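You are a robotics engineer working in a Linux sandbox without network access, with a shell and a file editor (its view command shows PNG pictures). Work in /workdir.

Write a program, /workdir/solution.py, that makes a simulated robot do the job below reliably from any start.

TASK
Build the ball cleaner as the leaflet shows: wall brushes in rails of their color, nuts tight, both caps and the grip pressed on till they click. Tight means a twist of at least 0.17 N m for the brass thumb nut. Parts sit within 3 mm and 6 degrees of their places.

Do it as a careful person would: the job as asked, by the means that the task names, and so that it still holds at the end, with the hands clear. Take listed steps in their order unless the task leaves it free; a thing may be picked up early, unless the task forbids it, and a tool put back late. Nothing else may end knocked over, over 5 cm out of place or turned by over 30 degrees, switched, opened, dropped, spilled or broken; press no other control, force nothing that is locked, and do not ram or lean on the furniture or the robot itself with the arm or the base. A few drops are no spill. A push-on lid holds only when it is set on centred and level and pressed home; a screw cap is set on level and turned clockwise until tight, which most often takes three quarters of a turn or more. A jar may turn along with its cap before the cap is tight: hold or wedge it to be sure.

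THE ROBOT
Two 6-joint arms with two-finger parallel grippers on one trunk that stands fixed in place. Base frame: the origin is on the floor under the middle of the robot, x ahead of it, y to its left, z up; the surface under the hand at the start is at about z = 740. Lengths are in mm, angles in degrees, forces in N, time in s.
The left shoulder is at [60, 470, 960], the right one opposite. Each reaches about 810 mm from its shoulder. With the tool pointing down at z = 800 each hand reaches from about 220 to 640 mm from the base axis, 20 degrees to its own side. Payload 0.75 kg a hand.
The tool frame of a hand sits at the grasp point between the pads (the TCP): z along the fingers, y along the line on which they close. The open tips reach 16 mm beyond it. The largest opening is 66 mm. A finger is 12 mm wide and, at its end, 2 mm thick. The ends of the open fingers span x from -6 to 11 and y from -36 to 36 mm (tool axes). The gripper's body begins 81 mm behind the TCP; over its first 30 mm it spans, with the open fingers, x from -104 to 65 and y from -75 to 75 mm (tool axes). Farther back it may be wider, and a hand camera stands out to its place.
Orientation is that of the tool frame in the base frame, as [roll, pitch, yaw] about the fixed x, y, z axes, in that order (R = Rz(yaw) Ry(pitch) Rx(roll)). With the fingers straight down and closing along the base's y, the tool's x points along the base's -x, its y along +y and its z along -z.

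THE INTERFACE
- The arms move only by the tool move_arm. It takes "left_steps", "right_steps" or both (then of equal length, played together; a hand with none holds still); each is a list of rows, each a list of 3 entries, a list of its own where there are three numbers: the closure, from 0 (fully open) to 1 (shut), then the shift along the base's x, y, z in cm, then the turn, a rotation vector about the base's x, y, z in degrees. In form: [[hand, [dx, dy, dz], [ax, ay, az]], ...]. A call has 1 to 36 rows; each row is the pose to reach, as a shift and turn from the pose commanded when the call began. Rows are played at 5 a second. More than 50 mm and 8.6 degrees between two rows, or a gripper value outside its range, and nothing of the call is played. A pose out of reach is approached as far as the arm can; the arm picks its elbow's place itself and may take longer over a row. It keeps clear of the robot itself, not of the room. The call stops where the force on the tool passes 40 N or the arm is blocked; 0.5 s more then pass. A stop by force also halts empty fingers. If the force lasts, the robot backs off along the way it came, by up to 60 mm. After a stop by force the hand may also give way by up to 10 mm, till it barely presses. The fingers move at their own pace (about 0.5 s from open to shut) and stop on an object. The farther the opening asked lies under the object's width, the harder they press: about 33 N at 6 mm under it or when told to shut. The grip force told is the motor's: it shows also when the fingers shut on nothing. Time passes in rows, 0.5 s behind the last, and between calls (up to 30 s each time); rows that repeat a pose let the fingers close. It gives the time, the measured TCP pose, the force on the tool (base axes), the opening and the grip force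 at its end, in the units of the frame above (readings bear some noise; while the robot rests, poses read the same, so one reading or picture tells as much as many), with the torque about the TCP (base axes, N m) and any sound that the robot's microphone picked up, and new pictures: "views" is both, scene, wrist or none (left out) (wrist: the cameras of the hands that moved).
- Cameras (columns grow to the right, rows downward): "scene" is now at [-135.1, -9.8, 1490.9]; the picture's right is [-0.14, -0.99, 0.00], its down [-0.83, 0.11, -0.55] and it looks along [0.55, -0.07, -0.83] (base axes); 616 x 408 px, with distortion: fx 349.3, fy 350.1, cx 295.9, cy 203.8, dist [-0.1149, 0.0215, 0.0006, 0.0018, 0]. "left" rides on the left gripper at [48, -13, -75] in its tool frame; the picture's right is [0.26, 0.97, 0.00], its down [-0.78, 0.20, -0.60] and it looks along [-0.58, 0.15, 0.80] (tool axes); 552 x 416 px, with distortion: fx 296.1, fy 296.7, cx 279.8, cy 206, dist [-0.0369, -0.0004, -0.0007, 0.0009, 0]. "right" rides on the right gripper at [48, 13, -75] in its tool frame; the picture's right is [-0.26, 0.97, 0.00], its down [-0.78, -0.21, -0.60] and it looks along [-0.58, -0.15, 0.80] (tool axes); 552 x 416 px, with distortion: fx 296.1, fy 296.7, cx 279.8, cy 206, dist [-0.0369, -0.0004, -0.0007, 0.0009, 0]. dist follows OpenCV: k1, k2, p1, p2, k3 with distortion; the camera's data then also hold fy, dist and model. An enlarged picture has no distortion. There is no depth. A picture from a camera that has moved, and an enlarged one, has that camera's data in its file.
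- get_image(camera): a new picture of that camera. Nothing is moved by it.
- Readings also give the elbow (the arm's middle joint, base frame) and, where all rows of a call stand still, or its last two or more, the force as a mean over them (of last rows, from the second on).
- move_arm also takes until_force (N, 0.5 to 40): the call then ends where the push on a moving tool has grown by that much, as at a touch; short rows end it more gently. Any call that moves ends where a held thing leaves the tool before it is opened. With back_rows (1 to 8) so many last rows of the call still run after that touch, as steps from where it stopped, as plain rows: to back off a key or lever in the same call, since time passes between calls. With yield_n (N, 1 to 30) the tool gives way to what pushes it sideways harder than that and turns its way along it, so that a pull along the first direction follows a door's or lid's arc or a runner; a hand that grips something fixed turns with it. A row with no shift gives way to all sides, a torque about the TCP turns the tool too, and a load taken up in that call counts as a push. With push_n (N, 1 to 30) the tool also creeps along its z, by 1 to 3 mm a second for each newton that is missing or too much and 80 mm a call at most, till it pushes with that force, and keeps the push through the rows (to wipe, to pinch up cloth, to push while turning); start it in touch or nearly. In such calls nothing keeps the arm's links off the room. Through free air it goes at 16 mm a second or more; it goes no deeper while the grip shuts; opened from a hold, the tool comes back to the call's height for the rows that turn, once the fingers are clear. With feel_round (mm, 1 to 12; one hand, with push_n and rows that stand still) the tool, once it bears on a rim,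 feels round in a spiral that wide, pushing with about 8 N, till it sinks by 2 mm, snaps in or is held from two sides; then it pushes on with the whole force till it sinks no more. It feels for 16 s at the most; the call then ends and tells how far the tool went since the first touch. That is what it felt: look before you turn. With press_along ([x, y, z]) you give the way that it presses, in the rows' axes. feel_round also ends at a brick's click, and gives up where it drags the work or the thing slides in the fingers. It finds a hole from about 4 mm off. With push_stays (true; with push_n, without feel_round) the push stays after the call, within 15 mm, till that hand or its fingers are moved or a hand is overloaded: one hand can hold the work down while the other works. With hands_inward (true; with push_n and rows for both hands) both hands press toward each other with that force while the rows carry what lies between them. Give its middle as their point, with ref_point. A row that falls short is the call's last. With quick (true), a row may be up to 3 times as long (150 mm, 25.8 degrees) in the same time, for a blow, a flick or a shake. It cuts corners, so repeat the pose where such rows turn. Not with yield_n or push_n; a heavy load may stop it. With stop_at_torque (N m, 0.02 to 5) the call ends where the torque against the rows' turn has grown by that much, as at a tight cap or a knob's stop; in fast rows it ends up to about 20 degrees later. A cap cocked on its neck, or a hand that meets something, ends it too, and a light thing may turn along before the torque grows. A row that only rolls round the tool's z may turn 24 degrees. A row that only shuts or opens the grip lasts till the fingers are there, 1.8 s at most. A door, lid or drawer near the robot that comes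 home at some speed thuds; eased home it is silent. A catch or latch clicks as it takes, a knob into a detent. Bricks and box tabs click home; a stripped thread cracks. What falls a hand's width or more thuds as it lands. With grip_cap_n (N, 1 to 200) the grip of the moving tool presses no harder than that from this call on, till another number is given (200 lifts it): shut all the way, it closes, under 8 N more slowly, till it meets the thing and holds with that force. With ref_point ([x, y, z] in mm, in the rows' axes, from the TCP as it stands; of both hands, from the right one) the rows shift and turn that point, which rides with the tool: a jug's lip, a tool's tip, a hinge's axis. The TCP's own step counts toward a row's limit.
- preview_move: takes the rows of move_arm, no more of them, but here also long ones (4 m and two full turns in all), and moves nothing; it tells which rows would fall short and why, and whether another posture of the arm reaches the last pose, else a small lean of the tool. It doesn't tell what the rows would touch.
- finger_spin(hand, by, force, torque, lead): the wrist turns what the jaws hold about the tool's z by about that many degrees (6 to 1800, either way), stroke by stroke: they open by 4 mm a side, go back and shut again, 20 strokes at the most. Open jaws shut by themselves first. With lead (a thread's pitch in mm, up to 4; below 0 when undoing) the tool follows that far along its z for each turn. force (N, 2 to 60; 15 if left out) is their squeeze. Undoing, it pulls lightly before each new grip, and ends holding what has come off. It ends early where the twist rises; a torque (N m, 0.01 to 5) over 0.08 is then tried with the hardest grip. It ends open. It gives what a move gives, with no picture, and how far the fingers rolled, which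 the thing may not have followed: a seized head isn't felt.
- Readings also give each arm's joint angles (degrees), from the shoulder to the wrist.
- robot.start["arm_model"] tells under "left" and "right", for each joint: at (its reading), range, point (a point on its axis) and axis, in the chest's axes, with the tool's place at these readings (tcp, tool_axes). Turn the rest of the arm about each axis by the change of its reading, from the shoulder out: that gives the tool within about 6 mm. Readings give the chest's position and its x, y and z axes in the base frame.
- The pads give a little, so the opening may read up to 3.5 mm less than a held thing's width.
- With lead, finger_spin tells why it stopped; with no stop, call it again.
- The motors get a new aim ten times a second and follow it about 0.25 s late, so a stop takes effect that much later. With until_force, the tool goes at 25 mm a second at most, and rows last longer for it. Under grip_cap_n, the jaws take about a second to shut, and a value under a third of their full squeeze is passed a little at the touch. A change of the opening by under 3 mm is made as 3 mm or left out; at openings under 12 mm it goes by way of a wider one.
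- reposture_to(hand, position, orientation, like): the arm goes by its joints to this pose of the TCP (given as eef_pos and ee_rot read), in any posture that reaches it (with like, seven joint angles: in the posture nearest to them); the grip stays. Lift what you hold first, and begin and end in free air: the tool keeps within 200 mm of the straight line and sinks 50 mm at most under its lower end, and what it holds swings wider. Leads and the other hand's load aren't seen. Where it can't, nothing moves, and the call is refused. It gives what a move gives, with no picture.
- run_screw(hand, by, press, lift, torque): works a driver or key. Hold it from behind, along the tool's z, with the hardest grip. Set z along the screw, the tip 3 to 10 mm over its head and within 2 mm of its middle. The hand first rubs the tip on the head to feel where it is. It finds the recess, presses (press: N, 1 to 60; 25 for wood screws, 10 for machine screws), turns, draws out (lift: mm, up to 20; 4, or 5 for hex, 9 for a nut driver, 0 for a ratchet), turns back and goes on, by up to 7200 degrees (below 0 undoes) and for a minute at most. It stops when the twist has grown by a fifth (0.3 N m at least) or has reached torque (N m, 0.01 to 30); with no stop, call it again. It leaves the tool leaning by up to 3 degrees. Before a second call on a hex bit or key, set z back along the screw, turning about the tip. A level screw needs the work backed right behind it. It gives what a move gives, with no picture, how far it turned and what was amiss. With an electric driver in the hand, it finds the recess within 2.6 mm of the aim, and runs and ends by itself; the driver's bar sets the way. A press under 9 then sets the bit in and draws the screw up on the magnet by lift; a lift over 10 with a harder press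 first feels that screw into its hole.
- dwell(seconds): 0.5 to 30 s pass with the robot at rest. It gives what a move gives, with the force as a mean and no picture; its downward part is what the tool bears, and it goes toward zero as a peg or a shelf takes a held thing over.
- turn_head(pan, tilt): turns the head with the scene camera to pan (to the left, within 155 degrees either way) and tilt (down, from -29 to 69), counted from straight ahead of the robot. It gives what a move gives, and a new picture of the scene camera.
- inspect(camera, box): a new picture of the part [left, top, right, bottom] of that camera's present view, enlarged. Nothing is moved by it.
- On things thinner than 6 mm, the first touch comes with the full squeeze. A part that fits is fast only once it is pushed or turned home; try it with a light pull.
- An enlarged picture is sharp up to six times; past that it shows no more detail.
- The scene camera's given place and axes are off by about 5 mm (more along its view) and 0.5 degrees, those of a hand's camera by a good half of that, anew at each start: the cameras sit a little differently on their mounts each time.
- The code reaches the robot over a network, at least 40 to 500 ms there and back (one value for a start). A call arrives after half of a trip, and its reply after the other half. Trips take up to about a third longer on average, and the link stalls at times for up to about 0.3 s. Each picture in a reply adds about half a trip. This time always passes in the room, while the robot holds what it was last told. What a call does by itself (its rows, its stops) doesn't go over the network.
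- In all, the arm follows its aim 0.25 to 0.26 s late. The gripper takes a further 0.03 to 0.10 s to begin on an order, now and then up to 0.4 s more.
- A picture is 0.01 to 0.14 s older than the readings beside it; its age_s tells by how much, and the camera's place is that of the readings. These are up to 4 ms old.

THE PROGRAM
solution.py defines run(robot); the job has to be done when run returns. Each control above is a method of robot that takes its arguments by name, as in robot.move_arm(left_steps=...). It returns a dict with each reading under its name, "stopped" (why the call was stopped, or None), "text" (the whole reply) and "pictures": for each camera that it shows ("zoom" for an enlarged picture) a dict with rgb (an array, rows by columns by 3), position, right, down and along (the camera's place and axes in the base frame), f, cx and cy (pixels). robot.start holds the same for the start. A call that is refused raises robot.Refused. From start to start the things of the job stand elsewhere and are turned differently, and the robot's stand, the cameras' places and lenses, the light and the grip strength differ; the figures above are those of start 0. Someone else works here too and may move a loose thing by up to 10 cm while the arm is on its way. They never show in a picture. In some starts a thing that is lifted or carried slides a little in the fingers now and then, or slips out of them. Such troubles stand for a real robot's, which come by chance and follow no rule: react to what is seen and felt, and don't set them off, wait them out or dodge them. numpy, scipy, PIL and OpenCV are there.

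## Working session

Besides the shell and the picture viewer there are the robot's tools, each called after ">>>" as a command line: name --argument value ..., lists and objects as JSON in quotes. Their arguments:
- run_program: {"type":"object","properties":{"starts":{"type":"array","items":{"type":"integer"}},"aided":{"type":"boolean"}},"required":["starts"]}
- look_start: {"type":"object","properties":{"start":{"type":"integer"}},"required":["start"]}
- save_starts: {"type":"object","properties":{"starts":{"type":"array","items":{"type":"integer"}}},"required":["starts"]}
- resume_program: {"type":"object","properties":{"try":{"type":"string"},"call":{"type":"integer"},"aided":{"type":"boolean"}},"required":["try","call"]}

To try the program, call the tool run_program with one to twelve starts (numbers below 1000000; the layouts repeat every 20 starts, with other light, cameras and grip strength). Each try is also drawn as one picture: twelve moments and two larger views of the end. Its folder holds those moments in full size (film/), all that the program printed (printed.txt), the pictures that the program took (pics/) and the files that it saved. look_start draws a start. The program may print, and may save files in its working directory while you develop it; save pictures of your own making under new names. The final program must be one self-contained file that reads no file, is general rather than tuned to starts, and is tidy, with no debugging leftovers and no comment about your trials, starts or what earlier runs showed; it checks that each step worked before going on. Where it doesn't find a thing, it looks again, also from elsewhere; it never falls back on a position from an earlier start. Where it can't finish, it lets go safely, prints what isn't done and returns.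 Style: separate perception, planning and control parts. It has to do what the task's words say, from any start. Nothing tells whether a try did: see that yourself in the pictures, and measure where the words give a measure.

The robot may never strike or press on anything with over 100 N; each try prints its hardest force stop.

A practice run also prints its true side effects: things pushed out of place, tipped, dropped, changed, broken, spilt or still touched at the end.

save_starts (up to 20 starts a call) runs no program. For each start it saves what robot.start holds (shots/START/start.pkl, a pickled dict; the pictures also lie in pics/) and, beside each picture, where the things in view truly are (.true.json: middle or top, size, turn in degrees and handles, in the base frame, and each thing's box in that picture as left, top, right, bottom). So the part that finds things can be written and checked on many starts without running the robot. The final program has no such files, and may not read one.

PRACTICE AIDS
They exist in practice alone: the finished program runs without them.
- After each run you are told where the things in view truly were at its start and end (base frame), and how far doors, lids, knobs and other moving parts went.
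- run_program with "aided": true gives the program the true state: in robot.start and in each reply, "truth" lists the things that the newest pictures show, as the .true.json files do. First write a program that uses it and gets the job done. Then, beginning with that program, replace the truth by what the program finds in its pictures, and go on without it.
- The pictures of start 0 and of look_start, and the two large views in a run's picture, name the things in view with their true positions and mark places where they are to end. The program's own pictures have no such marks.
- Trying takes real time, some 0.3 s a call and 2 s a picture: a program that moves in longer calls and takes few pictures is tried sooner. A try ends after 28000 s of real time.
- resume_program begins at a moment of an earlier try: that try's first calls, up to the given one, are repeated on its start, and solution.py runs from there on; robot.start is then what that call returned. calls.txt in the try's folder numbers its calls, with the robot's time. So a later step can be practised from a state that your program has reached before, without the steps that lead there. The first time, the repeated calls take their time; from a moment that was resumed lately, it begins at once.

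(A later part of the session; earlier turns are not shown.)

```bash
cd /workdir && cat src/h_job.py
```

```text
# =============================================================================
# The job: the leaflet's steps, each checked and tried again where needed
# =============================================================================

HEAD_ANGLES = [(0, 46), (14, 54), (-14, 54), (0, 38)]
TRIES = 8
CRANK_SLACK = 2.5


class Job:
    """Builds the ball cleaner; `fitted` lists the parts that are done, each with its step."""

    def __init__(self, robot):
        belief = Belief()
        self.body = Body(robot, belief)
        self.scene = Scene(self.body, belief)
        self.planner = Planner(self.body.arms, self.scene)
        self.skills = Skills(self.body, self.scene)
        self.fitted = []

    def views(self, last):
        """Yields shots with the area to search in each: round a spot and all over, from the head and the hands."""
        for area in [Area(last, (130, 130))] + TILES:
            yield self.scene.zoom(on_table(area, 30), 25), area
        tub = self.scene.tub.pose[:2, 3]
        spots = [last, tub] + [tub + polar(140, angle) for angle in (0, 90, -90)] \
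            + [board.pose[:2, 3] for board in self.scene.named("board")]
        for arm, goal, spot in self.planner.lookouts(spots):
            yield self.skills.peer(arm, goal), Area(spot, (110, 110))

    def find(self, thing, seats):
        """Clears the view, checks where all things are, and searches for one that is missing."""
        last = thing.pose[:2, 3]
        hints = [seat for seat in seats if np.linalg.norm(seat[:2, 3] - last) < 20]
        for angles in HEAD_ANGLES[:2]:
            self.skills.park()
            self.scene.turn_head(*angles)
            self.scene.survey()
            if thing.parent or any(self.scene.hunt(thing, *view, hints) for view in self.views(last)):
                return
        raise Halt(f"the {thing.name} is nowhere to be seen")

    def persist(self, action, thing, *step):
        """Does something with a thing, for a step of the leaflet or not, and tries it again after a mishap."""
        mishap = None
        for _ in range(TRIES):
            try:
                if mishap or not thing.parent:
                    self.find(thing, self.planner.sitting_poses(thing, *step) if step else [])
                return action(thing, *step)
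            except Mishap as trouble:
                print(f"Trouble: {trouble}.")
                mishap = trouble
        raise Halt(mishap)

    def fetch(self, tub):
        """Draws the tub to the workplace: by its wall, and the last bit by its post."""
        goal = self.scene.table.pose @ WORKPLACE
        if np.linalg.norm((tub.pose - goal)[:2, 3]) > 80:
            arm, grasp = self.planner.hold(tub, TUB_BY_WALL)
            self.skills.drag(arm, tub, grasp, goal)
        for _ in range(2):
            if np.linalg.norm((tub.pose - goal)[:2, 3]) > 12:
                arm, grasp = self.planner.hold(tub, TUB_BY_POST)
                self.skills.drag(arm, tub, grasp, pose(goal[:3, 3], tub.pose[:3, :3]))

    def carry(self, part, step):
        """Takes a part to its seat, or to a stop on the way; a close look at it may end that early."""
        arm = self.skills.holder(part)
        if arm is None:
            arm, grasp = self.planner.pick(part, step)
            self.skills.approach(arm, part, grasp)
            if self.planner.seat_of(part, step) \
                    or part.name in LOOKALIKES and self.scene.realign(self.scene.hand_shot(arm), part):
                return
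            self.skills.take(arm, part)
        place = self.planner.place(arm, part, self.planner.seats(part, step))
        if place.base is self.scene.table:
            self.skills.set_down(arm, part, place)
        else:
            clicks = self.body.clicks
            self.skills.insert(arm, part, place)
            part.fast = self.body.clicks > clicks
            self.skills.release(arm, part, place)

    def press_home(self, part):
        """Presses a part on, and any other one that has come off meanwhile, until all have clicked."""
        pressed = list(dict.fromkeys([part] + [other for other, step in self.fitted[::-1] if step.finish == "pressed"]))
        for target in pressed[:1] + pressed:
            if self.body.clicks < len(pressed) and target.name == "grip":
                arm, grasp = self.planner.hold(target, swivels(target))
                self.skills.steer(arm, target, grasp, press=True)
            elif self.body.clicks < len(pressed):
                arm, grasp = self.planner.hold(target, pokes(target))
                self.skills.poke(arm, target, grasp)
        if self.body.clicks < len(pressed):
            raise Mishap(f"the {part.name} does not click")

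    def point_crank(self, grip):
        """Turns the crank by its grip until it points as in the leaflet."""
        for _ in range(3):
            if abs(yaw_of(inverse(self.scene.tub.pose) @ grip.parent.pose)) > CRANK_SLACK:
                arm, grasp = self.planner.hold(grip, swivels(grip))
                self.skills.steer(arm, grip, grasp, press=False)

    def fit(self, part, step):
        """Does what is still to do for a step."""
        for _ in range(5):
            if not part.fast and (self.skills.holder(part) or not self.planner.seat_of(part, step)):
                self.carry(part, step)
        if not part.fast:
            place = self.planner.seat_of(part, step)
            if place is None:
                raise Mishap(f"the {part.name} does not sit right")
            part.ride_on(place.base)
        if step.finish == "screwed":
            arm, grasp = self.planner.hold(part, SPINS)
            place = min(self.planner.seats(part, step), key=lambda place: np.linalg.norm(place.offset_of(part)))
            self.skills.screw(arm, part, grasp, place)
        if step.finish == "pressed":
            self.press_home(part)
        if part.name == "grip":
            self.point_crank(part)

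    def do(self, step):
        spare = [part for part in self.scene.kit
                 if part.name == step.part and all(part is not other for other, _ in self.fitted)]
        part = max(spare, key=lambda part: part.pose[0, 3] if part.parent else 0)
        self.persist(self.fit, part, step)
        self.fitted.append((part, step))

    def prepare(self):
        """Finds the kit, from more sides as long as something is missing, and brings the tub within reach."""
        for arm in self.body.arms:
            self.scene.calibrate(arm, Picture(self.body.robot.start["pictures"][arm.side]))
        self.skills.park()
        for angles in HEAD_ANGLES:
            self.scene.turn_head(*angles)
            self.scene.survey()
            if not self.scene.missing:
                break
        self.persist(self.fetch, self.scene.tub)

    def check(self):
        """Looks the cleaner over; the crank is pointed anew and its cap pressed anew if they need it."""
        self.skills.park()
        shot = self.scene.review(self.scene.tub)
        gone = [part.name for part, _ in self.fitted[::-1] if self.scene.measure(shot, part) is False]
        for part, step in self.fitted[-2:]:
            self.persist(self.fit, part, step)
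        self.skills.park()
        if gone:
            raise Halt(f"not to be seen in its place: {', '.join(gone)}")

    def build(self):
        self.prepare()
        for step in LEAFLET:
            self.do(step)
        self.check()

    def wind_up(self):
        """Sets down what is still held, and takes the hands out of the way."""
        for _ in range(3):
            try:
                for arm in self.body.arms:
                    part = self.skills.held(arm)
                    if part is not None:
                        self.skills.set_down(arm, part, self.planner.place(arm, part, []))
                self.skills.park()
                return
            except Halt as trouble:
                print(f"Trouble: {trouble}.")


def run(robot):
    job = Job(robot)
    try:
        job.build()
        print("The ball cleaner is built.")
    except Halt as reason:
        job.wind_up()
        print(f"Stopped: {reason}.")
        for step in LEAFLET[len(job.fitted):]:
            print(f"Not done: the {step.part}.")
```

```bash
cd /workdir && cat src/g_skills.py src/f_control.py
```

```text
# =============================================================================
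# Control: moves that are guided by pictures
# =============================================================================

# Sideways offsets at which a part is tried on its seat, one after another.
PROBES = np.array([(0, 0)] * 3 + [polar(0.8 + 0.11 * i, 137.5 * i) for i in range(15)])
PRESS_FORCES = (10, 15, 19, 23, 28, 33)
ROLL, STROKES, DROP_PER_STROKE, NUT_SQUEEZE = 160, 14, 0.9, 22
# In N m: the rise that ends a stroke, the twist that is aimed at, and the least that is tight beyond the friction.
NUT_RISE, NUT_TWIST, NUT_TIGHT = 0.19, 0.39, 0.3
NEAREST_AIM = 222.0
CLEARANCE = 22.0


class Skills:
    """Carrying, taking, setting in, pressing and screwing, on top of the arms and the scene."""

    def __init__(self, body, scene):
        self.body, self.scene = body, scene

    def held(self, arm):
        return next((thing for thing in self.scene.things if thing.parent is arm.tool), None)

    def holder(self, part):
        return next((arm for arm in self.body.arms if part.parent is arm.tool), None)

    def outline(self, arm):
        """Points of the fingertips and of what they hold, in the tool's frame."""
        tips = np.array([(3, side * (arm.width / 2 + 3), 17) for side in (-1, 1)])
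        part = self.held(arm)
        return tips if part is None else np.vstack([tips, apply(inverse(arm.tool.pose), part.corners)])

    def bulk(self, arm):
        return np.vstack([self.outline(arm)] + [lump.vertices for lump in PALM])

    def raised(self, arm, goal, lowest):
        """A pose over `goal` with all of the hand and its load above a height, drawn in to stay in reach."""
        goal = lifted(goal, max(0, lowest - apply(goal, self.bulk(arm))[:, 2].min()))
        while arm.stretch(goal) > arm.REACH:
            inward = (arm.shoulder - apply(goal, (0, 0, -200))) * (1, 1, 0)
            goal = pose(3 * inward / np.linalg.norm(inward)) @ goal
        return goal

    def route(self, arm, goal):
        """Postures that take the hand up, over all that stands on its way, and down to a pose."""
        end = arm.posture(goal)
        if end is None:
            raise Mishap(f"the {arm.side} arm cannot reach {goal[:3, 3].round()}")
        swept = np.vstack([apply(arm.tool_at(joints), self.bulk(arm)) for joints in np.linspace(arm.joints, end, 20)])
        lowest = self.scene.table.pose[2, 3] + CLEARANCE
        for thing in self.scene.things:
            corners = thing.corners
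            near = np.all((swept > corners.min(0) - 45)[:, :2] & (swept < corners.max(0) + 45)[:, :2], axis=1)
            if thing.parent is not arm.tool and np.any(near & (swept[:, 2] < corners[:, 2].max() + 60)):
                lowest = max(lowest, corners[:, 2].max() + CLEARANCE)
        rise = arm.line(self.raised(arm, arm.tool.pose, lowest), partly=True)
        sink = arm.line(self.raised(arm, goal, lowest), end, partly=True)[::-1]
        middle = [arm.posture(self.raised(arm, arm.tool_at(joints), lowest), joints)
                  for joints in np.linspace(rise[-1], sink[0], 16)[1:-1]]
        return rise + [joints for joints in middle if joints is not None] + sink

    def parking(self, arms):
        """Ways to the side of the table for those of some arms that are not there."""
        goals = {arm: hand_pose((340, arm.sign * 540, 960)) for arm in arms}
        return {arm: self.route(arm, goal) for arm, goal in goals.items()
                if np.linalg.norm((arm.tool.pose - goal)[:3, 3]) > 60}

    def move(self, ways, speed=32, free=True):
        """Follows ways, and checks that nothing stopped the arms and that they still hold their loads."""
        stopped = self.body.follow(ways, speed, free) if ways else None
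        for arm in ways:
            part = self.held(arm)
            if part is not None and (arm.width < part.grasp.width - 6 or "left the tool" in str(stopped)):
                part.lose()
                raise Mishap(f"the {part.name} slipped out of the fingers")
        if stopped:
            raise Mishap(f"a move was stopped: {stopped}")

    def park(self):
        """Lets go of what the hands only pinch, and takes them out of the way."""
        for arm in self.body.arms:
            if self.held(arm) is None and arm.opening < arm.width - 1:
                self.body.grip(arm, arm.width + 10)
        self.move(self.parking(self.body.arms))

    def travel(self, arm, goal):
        """Takes a hand to a pose, with the other one out of its way."""
        ways = self.parking([other for other in self.body.arms if other is not arm])
        if arm.sign * goal[1, 3] < 120:
            self.move(ways)
            ways = {}
        self.move({arm: self.route(arm, goal), **ways})

    def settle(self, arm, goal, within=1.0, tries=3):
        """Goes straight to a pose and trims until the fingertips and their load are there within some mm."""
        points = self.outline(arm)
        for _ in range(tries):
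            miss = apply(goal, points) - apply(arm.tool.pose, points)
            if np.linalg.norm(miss * (1, 1, 0.4), axis=1).max() < within:
                return
            self.move({arm: arm.line(goal)}, 12)
            if (arm.tool.pose - goal)[2, 3] > 3 and arm.force[2] > 9:
                arm.lose_aim()
                raise Mishap("something is in the way")

    def rise(self, arm, height):
        self.move({arm: arm.line(self.raised(arm, lifted(arm.tool.pose, height), 0), partly=True)}, 12)

    def look(self, arm, *things):
        """Measures things with what they stand on; the head helps with large loads and where the hand fails."""
        base, target, load = things[0].root, things[-1], self.held(arm)
        order = list(dict.fromkeys([base, *self.scene.turning_with(things[0]), *things]))
        shot = self.scene.hand_shot(arm)
        views = [{thing: self.scene.measure(shot, thing) for thing in order}]
        if False in (views[0][base], views[0][target]) or target is load and load.size > 200:
            shot = self.scene.zoom(np.vstack([thing.corners for thing in order]))
            views.append({thing: self.scene.measure(shot, thing) for thing in order})
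        if base is self.scene.tub and not views[0][base] and views[-1][base] is False:
            raise Mishap("the tub is not where it was")
        if not any(view[target] for view in views) and any(view[target] is False for view in views):
            if target is load:
                load.loosen(load.doubt)
            else:
                target.miss()
            raise Mishap(f"the {target.name} is not where it was")

    def peer(self, arm, goal):
        """A picture from an empty hand at a pose."""
        arm.opening = OPEN
        self.travel(arm, goal)
        shot = self.scene.hand_shot(arm)
        for base in self.scene.things:
            if base.name in BASES:
                self.scene.measure(shot, base)
        return shot

    def approach(self, arm, thing, grasp):
        """Brings the fingers just over a thing, looking at it on the way."""
        arm.opening = grasp.opening
        above = np.clip(thing.top - (thing.pose @ grasp.frame)[2, 3], -6, 14) + 12
        self.travel(arm, lifted(thing.pose @ grasp.tool, above + 25))
        self.look(arm, thing)
        self.settle(arm, lifted(thing.pose @ grasp.tool, above), 1.5)
        self.look(arm, thing)
        thing.grasp = grasp

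    def holding(self, arm, thing):
        """Tells whether shut fingers are as far apart as a thing is wide."""
        return abs(arm.width + 1.3 - thing.grasp.width) < 4

    def pinch(self, arm, thing):
        """Shuts the fingers on a thing that they have approached."""
        self.settle(arm, thing.pose @ thing.grasp.tool, 1.2)
        self.body.grip(arm, 0)
        thing.root.loosen(standing(1.5, 0.5))
        if not self.holding(arm, thing):
            thing.miss()
            raise Mishap(f"the fingers missed the {thing.name}")

    def take(self, arm, part):
        """Takes a part and lifts it straight up, off what holds it."""
        self.pinch(arm, part)
        part.ride_on(arm.tool)
        grasp = part.grasp
        part.doubt = carried(grasp.frame, spread(3, 0.3, 3, 1, 6, 2))
        part.loosen(carried(grasp.frame, spread(0.7, 3, 0.7, 3, 1.5, 3 if grasp.flat else 1)))
        off = pose_twist(inverse(grasp.frame) @ grasp.tool @ part.local @ grasp.frame)
        fixed = [1, 3, 5] if grasp.flat else [1, 3]
        part.constrain(adjoint(inverse(grasp.frame))[fixed], -off[fixed], [0.25, 0.7, 1.0][:len(fixed)])
        arm.unsure += 0.15 ** 2
        self.rise(arm, 28)
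        self.look(arm, part)

    def lower(self, arm, part, place, aside=(0, 0)):
        """Lowers a held part in short steps, so that it never bears hard on anything; returns its offset."""
        lowest = place.leave - 3
        while True:
            height = max(place.offset_of(part)[2] - 7, lowest)
            self.move({arm: arm.line(place.tool_for(part, height, aside))}, 5, free=False)
            offset = place.offset_of(part)
            if offset[2] > height + (2.2 if arm.force[2] > 4.5 else 5.5) or height == lowest:
                return offset

    def insert(self, arm, part, place):
        """Brings a held part over its seat and down into it; where it catches, it is lifted and tried anew."""
        self.travel(arm, place.tool_for(part, place.entry + HOVER))
        part.loosen(0.03 * part.doubt)
        self.look(arm, place.base, part)
        height, drift = place.entry, np.zeros(2)
        for count, probe in enumerate(PROBES):
            inside = height < place.entry - 4
            aside = np.zeros(2) if inside else probe - drift
            self.move({arm: arm.line(place.tool_for(part, height + (2.5 if inside else 6.5), aside))}, 12)
            if count % 3 == 0:
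                part.loosen(0.03 * part.doubt if count else 0)
                self.look(arm, place.base, part)
            if not inside:
                self.move({arm: arm.line(place.tool_for(part, height + 2.5, aside))}, 12)
            offset = self.lower(arm, part, place, aside)
            if offset[2] < place.leave + 2.5:
                return
            height = min(offset[2], place.entry + 3)
            drift += (np.clip(offset[:2] - aside, -1.5, 1.5) - drift) / (count + 2)
        raise Mishap(f"the {part.name} does not go in")

    def set_down(self, arm, part, place):
        """Lays a held part on the table."""
        self.travel(arm, place.tool_for(part, 25))
        self.look(arm, part)
        self.settle(arm, place.tool_for(part, 7), 1.5)
        self.lower(arm, part, place)
        self.release(arm, part, place)
        part.doubt = carried(pose(rotation=place.seat[:3, :3].T), standing(4, 3))

    def back_off(self, arm, thing):
        """Opens the fingers round a thing, rises clear of it and looks at it."""
        self.body.grip(arm, thing.grasp.width + 8)
        self.rise(arm, min(thing.top - apply(arm.tool.pose, PINCH)[2], 20) + 25)
        self.look(arm, thing)

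    def release(self, arm, part, place):
        """Lets go of a part at a place, and measures how it sits."""
        yaw = 2 if part.period else 0.01
        sitting = lifted(place.seat, 0 if part.fast else place.rest)
        part.put(place.base, sitting, spread(0.7, 0.7, 2 + (place.leave - place.rest) / 4, 1, 1, yaw))
        part.doubt = spread(2, 2, 4 + place.leave / 2, 3, 3, 2.5 * yaw)
        part.root.loosen(standing(0.7, 0.3))
        self.back_off(arm, part)
        part.doubt = spread(0.5, 0.5, 0.5, 2, 2, 1.5 * yaw)

    def bear_down(self, arm, part, touch):
        """Pushes straight down from a pose, harder and harder, until a part clicks home."""
        clicks = self.body.clicks
        self.move({arm: arm.line(lifted(touch, -2))}, 5, free=False)
        for force in PRESS_FORCES:
            posture = arm.line(lifted(touch, (arm.tool.pose - touch)[2, 3]))[-1]
            if self.body.clicks > clicks or self.body.strain(arm, posture + arm.straining((0, 0, -force))):
                break
        part.fast |= self.body.clicks > clicks
        self.body.strain(arm, arm.joints)
        part.root.loosen(standing(0.7, 0.3))

    def poke(self, arm, part, grasp):
        """Presses on the top of a part with shut fingers."""
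        self.approach(arm, part, grasp)
        touch = part.pose @ grasp.tool
        self.settle(arm, lifted(touch, 4), 0.8)
        self.bear_down(arm, part, touch)
        part.loosen(spread(0.5, 0.5, 3, 1, 1, 0.01))
        self.rise(arm, 25)

    def steer(self, arm, grip, grasp, press):
        """Pinches the grip, presses it down its pin if told to, and points the crank as in the leaflet."""
        self.approach(arm, grip, grasp)
        self.pinch(arm, grip)
        crank, rotor = grip.parent, grip.parent.parent
        if press:
            self.bear_down(arm, grip, arm.tool.pose)
            grip.shift(pose((0, 0, CRANK_TOP - grip.local[2, 3])))
        rotor.shift(upright(yaw=-yaw_of(rotor.local @ crank.local)))
        for _ in range(2):
            self.move({arm: arm.line(grip.pose @ grasp.tool)}, 5, free=False)
        rotor.loosen(spread(0.3, 0.3, 0.3, 1, 1, 2))
        crank.loosen(spread(0.3, 0.3, 0.5, 1.5, 0.5, 1))
        grip.loosen(spread(0.2, 0.2, 1.5, 0.5, 0.5, 0.01))
        self.back_off(arm, grip)

    def stroke(self, arm, nut, place):
        """Rolls the open hand back round a nut, and turns the nut on; tells whether it began to hold against that."""
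        arm.opening = nut.grasp.width + 10
        self.body.roll(arm, -ROLL, grip_cap_n=FULL_SQUEEZE)
        self.look(arm, nut)
        height = np.clip(place.offset_of(nut)[2], 0, place.leave)
        yaw = yaw_of(inverse(place.pose) @ arm.tool.pose @ inverse(nut.grasp.tool))
        goal = place.pose @ upright(z=height, yaw=yaw) @ nut.grasp.tool
        self.settle(arm, goal, 0.8, 2)
        arm.opening = 0
        sinking = arm.leading(arm.line(lifted(goal, -1.5)))[-1]
        stopped = self.body.roll(arm, ROLL, 18, sinking, grip_cap_n=NUT_SQUEEZE, stop_at_torque=NUT_RISE)
        nut.shift(pose((0, 0, -min(height, DROP_PER_STROKE))))
        nut.loosen(spread(0.1, 0.1, 0.7, 0.3, 0.3, 0.01))
        nut.root.loosen(standing(1, 0.5))
        return bool(stopped) or arm.twist > NUT_RISE + 0.05 or not self.holding(arm, nut)

    def wrench(self, arm, nut):
        """Takes a nut anew and twists it in small steps, past a pair of its flats; returns the greatest torque."""
        self.back_off(arm, nut)
        self.approach(arm, nut, nut.grasp)
        self.pinch(arm, nut)
        twists = [0]
        while twists[-1] < NUT_TWIST and self.holding(arm, nut) and (len(twists) < 11 or twists[-1] > max(twists[:-1])):
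            self.body.roll(arm, arm.sense * arm.aim[5] + 5)
            twists.append(arm.twist)
        self.body.strain(arm, arm.joints)
        return max(twists)

    def screw(self, arm, nut, grasp, place):
        """Turns a nut down its stud in strokes of the wrist, and makes it tight."""
        nut.fast = True
        self.approach(arm, nut, grasp)
        tight = any(self.stroke(arm, nut, place) and self.wrench(arm, nut) > NUT_TIGHT for _ in range(STROKES))
        self.back_off(arm, nut)
        if not tight or place.offset_of(nut)[2] > 3:
            raise Mishap(f"the {nut.name} does not get tight")

    def draw(self, arm, tool):
        """Draws what the fingers pinch to a pose, leading it by as much as it lags, and lets the arm go slack."""
        lag = np.zeros(6)
        for _ in range(4):
            aims = [joints + lag for joints in arm.paced(arm.line(tool), 12)]
            aims = [aim for aim in aims if arm.chain.links(aim)[0][0, 3] > NEAREST_AIM]
            if not aims or self.body.play({arm: aims}) or np.linalg.norm((arm.tool.pose - tool)[:2, 3]) < 5:
                break
            lag = 0.9 * (arm.aim - arm.joints)
        self.body.strain(arm, arm.joints)

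    def drag(self, arm, tub, grasp, goal):
        """Slides the tub over the table."""
        self.approach(arm, tub, grasp)
        self.pinch(arm, tub)
        self.draw(arm, goal @ grasp.tool)
        moved = inverse(tub.parent.pose) @ arm.tool.pose @ inverse(grasp.tool)
        tub.put(tub.parent, upright(*moved[:2, 3], 0, yaw_of(moved)), standing(8, 6))
        self.back_off(arm, tub)


# =============================================================================
# Control: moving two soft arms
# =============================================================================

FULL_SQUEEZE = 200


class Arm:
    """One arm: its readings, its estimated tool and camera, and the aim that its motors hold.

    A joint sags from its aim and rests anywhere within a friction band, so the aim has to lead it.
    Each move also scatters a little, so where the aim lies is learnt over several moves.
    """

    BAND = np.array([0.23, 0.74, 0.35, 0.04, 0.12, 0.17])
    SCATTER = 0.12
    SAG = np.array([0, 0.23, 0.2, 1.3, 1.3, 0]) / 100
    STIFFNESS = np.array([1.35, 3.9, 3.8, 0.8, 1.0, 0.25])
    READ_STIFFNESS = np.array([1.5, 2.0, 2.0, 0.45, 0.45, 0.25])
    REACH = 588.0

    def __init__(self, side, start, belief):
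        self.side, self.sign = side, 1 if side == "left" else -1
        chest = pose(start["chest position"], np.transpose(start["chest axes"]))
        self.chain = Chain(start["arm_model"][side], chest)
        self.shoulder = self.chain.points[1]
        # Whether the last joint counts clockwise or the other way, as seen along the fingers.
        self.sense = np.sign(self.chain.axes[5] @ self.chain.tool[:3, 2])
        self.linkage = Linkage(belief, self.chain, self.chain.rest)
        self.read(start)
        self.tool = Frame(belief, self.linkage, np.eye(4), spread(1.5, 1.5, 2, 0.5, 0.5, 0.5))
        mount = inverse(self.reading) @ Picture(start["pictures"][side]).read
        self.camera = Frame(belief, self.tool, mount, spread(3, 3, 3, 0.4, 0.4, 0.4))
        self.opening = self.width
        self.lose_aim()

    def read(self, reply):
        def value(name):
            return np.array(reply[f"{self.side}_{name}"], float)

        self.reading = pose(value("eef_pos"), Rotation.from_euler("xyz", value("ee_rot"), True).as_matrix())
        self.force, self.torque = value("force"), value("torque")
        self.width, self.squeeze = float(value("grip_width")), float(value("gripper_force"))
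        rounded_joints = value("joint angles")[Chain.JOINTS]
        joints = self.chain.solve(self.reading, rounded_joints)
        self.joints = rounded_joints if joints is None else joints
        self.linkage.read(self.joints)

    @property
    def closure(self):
        return float(np.clip(1 - self.opening / OPEN, 0, 1))

    @property
    def twist(self):
        """The torque with which the hand turns something clockwise."""
        return -self.torque @ self.reading[:3, 2]

    def lose_aim(self):
        """Guesses the aim anew after the robot has changed it by itself."""
        self.aim, self.unsure = self.joints + self.slack(), np.full(6, 0.4 ** 2)

    def learn_aim(self, moved, lead):
        """Takes in a free move: each joint that slid trails the aim by its lead."""
        slid = (np.abs(moved) > 0.1) & (np.abs(lead) > 0.01)
        slack = np.where(slid, lead, np.clip(self.aim - self.joints, -self.BAND, self.BAND))
        self.unsure = self.unsure + (0.02 + 0.01 * np.linalg.norm(moved[:5])) ** 2
        gain = self.unsure / (self.unsure + self.SCATTER ** 2)
        self.aim = self.aim + gain * (self.joints + slack - self.aim)
        self.unsure *= 1 - gain * slid

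    def tool_at(self, joints):
        return self.chain.links(self.linkage.true_joints(joints))[0] @ self.tool.local

    def stretch(self, goal):
        """How far the wrist is from the shoulder with the tool at this pose."""
        return np.linalg.norm(apply(goal, (0, 0, -200)) - self.shoulder)

    def bend(self, goal):
        """About how far the wrist is bent with the tool at this pose."""
        away, stretch = apply(goal, (0, 0, -200)) - self.shoulder, self.stretch(goal)
        upper, fore = np.linalg.norm(np.diff(self.chain.points[[1, 2, 4]], axis=0), axis=1)
        dip = np.arccos(np.clip((fore ** 2 + stretch ** 2 - upper ** 2) / (2 * fore * stretch), -1, 1)) \
            - np.arcsin(away[2] / stretch)
        forearm = np.r_[np.cos(dip) * away[:2] / np.linalg.norm(away[:2]), -np.sin(dip)]
        return np.degrees(np.arccos(np.clip(forearm @ goal[:3, 2], -1, 1)))

    def posture(self, goal, near=None):
        """Joint readings that put the tool truly at this pose, or None."""
        joints = self.linkage.solve(goal @ inverse(self.tool.local), self.chain.guess(goal) if near is None else near)
        if near is None and joints is not None:
            joints[5] = wrap(joints[5])
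        low, high = self.chain.limits.T
        margin = 1 if near is None else -1
        return joints if joints is not None and np.all((joints > low + margin) & (joints < high - margin)) else None

    def line(self, goal, start=None, partly=False):
        """Postures along a straight way of the tool from a posture to a pose, or `partly` as far as it goes."""
        way = [self.joints if start is None else start]
        first = self.tool_at(way[0])
        twist = pose_twist(inverse(first) @ goal)
        count = int(max(np.linalg.norm(twist[:3]) / 12, np.linalg.norm(twist[3:]) / 8)) + 1
        for share in np.arange(1, count + 1) / count:
            joints = self.posture(first @ twist_pose(share * twist), way[-1])
            if joints is None and not partly:
                raise Mishap(f"the {self.side} arm cannot reach {goal[:3, 3].round()}")
            way.append(way[-1] if joints is None else joints)
        return way

    def effort(self, way, speed):
        """How many rows each stretch of a way needs at a speed in mm for each row."""
        tools = [self.chain.links(joints)[0] for joints in way]
        steps = np.array([pose_twist(inverse(a) @ b) for a, b in zip(tools, tools[1:])])
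        return np.maximum(np.linalg.norm(steps[:, :3], axis=1) / speed,
                          np.linalg.norm(steps[:, 3:], axis=1) / min(7.0, speed / 2.5)) + 1e-6

    def paced(self, way, speed):
        """One posture for each row, starting and ending gently."""
        rows = np.r_[0, np.cumsum(self.effort(way, speed))]
        count = int(np.ceil(rows[-1] + 1.5))
        paces = np.minimum(1, np.minimum(np.arange(count) + 1, np.arange(count)[::-1] + 0.5) / 2)
        marks = np.cumsum(paces) / paces.sum() * rows[-1]
        return np.column_stack([np.interp(marks, rows, column) for column in np.transpose(way)])

    def leading(self, postures):
        """The aims that draw the joints through these postures against their friction."""
        aims, lead, resting = [], np.zeros(6), self.joints
        for joints in postures:
            moving = np.abs(joints - resting) > 0.05
            lead = np.where(moving, np.sign(joints - resting) * self.BAND, lead)
            resting = np.where(moving, joints, resting)
            aims.append(joints + lead)
        return aims

    def straining(self, force):
        """How far the aim must lie beyond the joints to push with a force."""
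        tool, points, axes = self.chain.links(self.joints)
        bend = np.cross(axes, tool[:3, 3] - points) @ force / 1000 / self.STIFFNESS
        return bend + np.clip(bend, -self.BAND, self.BAND)

    def slack(self):
        """How far the aim lies from the joints, as the force reading tells."""
        points, axes = self.chain.links(self.joints)[1:]
        torques = np.r_[np.cross(axes, points[4] - points)[:3] @ self.force / 1000, axes[3:] @ self.torque]
        return -torques / self.READ_STIFFNESS

    def rows(self, aims):
        """The aims as rows of move_arm."""
        start, *tools = (self.chain.links(aim - self.SAG * self.chain.levers(aim))[0] for aim in [self.aim, *aims])
        return [[self.closure, ((tool - start)[:3, 3] / 10).tolist(),
                 turn_vector(tool[:3, :3] @ start[:3, :3].T).tolist()] for tool in tools]

    def lumps(self):
        """The arm and the hand as lumps that can hide things, with their poses."""
        points = self.chain.links(self.joints)[1]
        limbs = [(Wedge(np.vstack([points[a] + 38 * CUBE, points[b] + 38 * CUBE])), np.eye(4))
                 for a, b in ((1, 2), (2, 4))]
        return limbs + [(lump, self.tool.pose) for lump in PALM]


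class Body:
    """The robot's controls; every reply updates both arms and the count of parts that clicked home."""

    def __init__(self, robot, belief):
        self.robot = robot
        self.left, self.right = self.arms = [Arm(side, robot.start, belief) for side in ("left", "right")]
        self.clicks = 0

    def call(self, control, **arguments):
        try:
            reply = getattr(self.robot, control)(**arguments)
        except self.robot.Refused as refusal:
            raise Mishap(f"{control} was refused: {refusal}") from refusal
        if "left_eef_pos" in reply:
            for arm in self.arms:
                arm.read(reply)
        heard = str(reply.get("heard"))
        self.clicks += heard.count("snap") + heard.count("click") - heard.count("pop")
        return reply

    def play(self, tracks, **limits):
        """Plays a list of aims for each arm; returns why they were stopped, or None."""
        length = max(len(aims) for aims in tracks.values())
        tracks = {arm: list(aims) + [aims[-1]] * (length - len(aims)) for arm, aims in tracks.items()}
        first, stopped = 0, None
        while first < length and not stopped:
            last = min(length, first + 36)
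            reply = self.call("move_arm", **{f"{arm.side}_steps": arm.rows(aims[first:last])
                                             for arm, aims in tracks.items()}, **limits)
            stopped = reply["stopped"] or ("out of reach" if "out of reach" in reply["text"] else None)
            for arm, aims in tracks.items():
                arm.aim = aims[last - 1]
                if stopped:
                    arm.lose_aim()
            first = last
        return stopped

    def follow(self, ways, speed, free=True):
        """Draws the arms along ways of postures, through `free` air or not; returns why they were stopped."""
        tracks = {arm: arm.leading(arm.paced(way, speed)) for arm, way in ways.items()}
        before = {arm: arm.joints for arm in ways}
        stopped = self.play(tracks)
        if free and not stopped:
            for arm, way in ways.items():
                arm.learn_aim(arm.joints - before[arm], tracks[arm][-1] - way[-1])
        return stopped

    def strain(self, arm, aim):
        """Eases the aim of an arm that bears on something to a new one."""
        return self.play({arm: [*np.linspace(arm.aim, aim, 5)[1:], aim]})

    def grip(self, arm, opening):
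        """Opens or shuts a hand that stands still."""
        arm.opening = min(opening, OPEN)
        self.play({arm: [arm.aim] * 3}, grip_cap_n=FULL_SQUEEZE)

    def roll(self, arm, angle, pace=22, aim=None, **limits):
        """Waits for the fingers, takes up an aim and rolls to a clockwise angle; returns why it was stopped."""
        start = arm.aim if aim is None else aim
        end = np.r_[start[:5], arm.sense * angle]
        return self.play({arm: [arm.aim, *np.linspace(start, end, int(abs(end - start)[5] / pace) + 2)]}, **limits)
```

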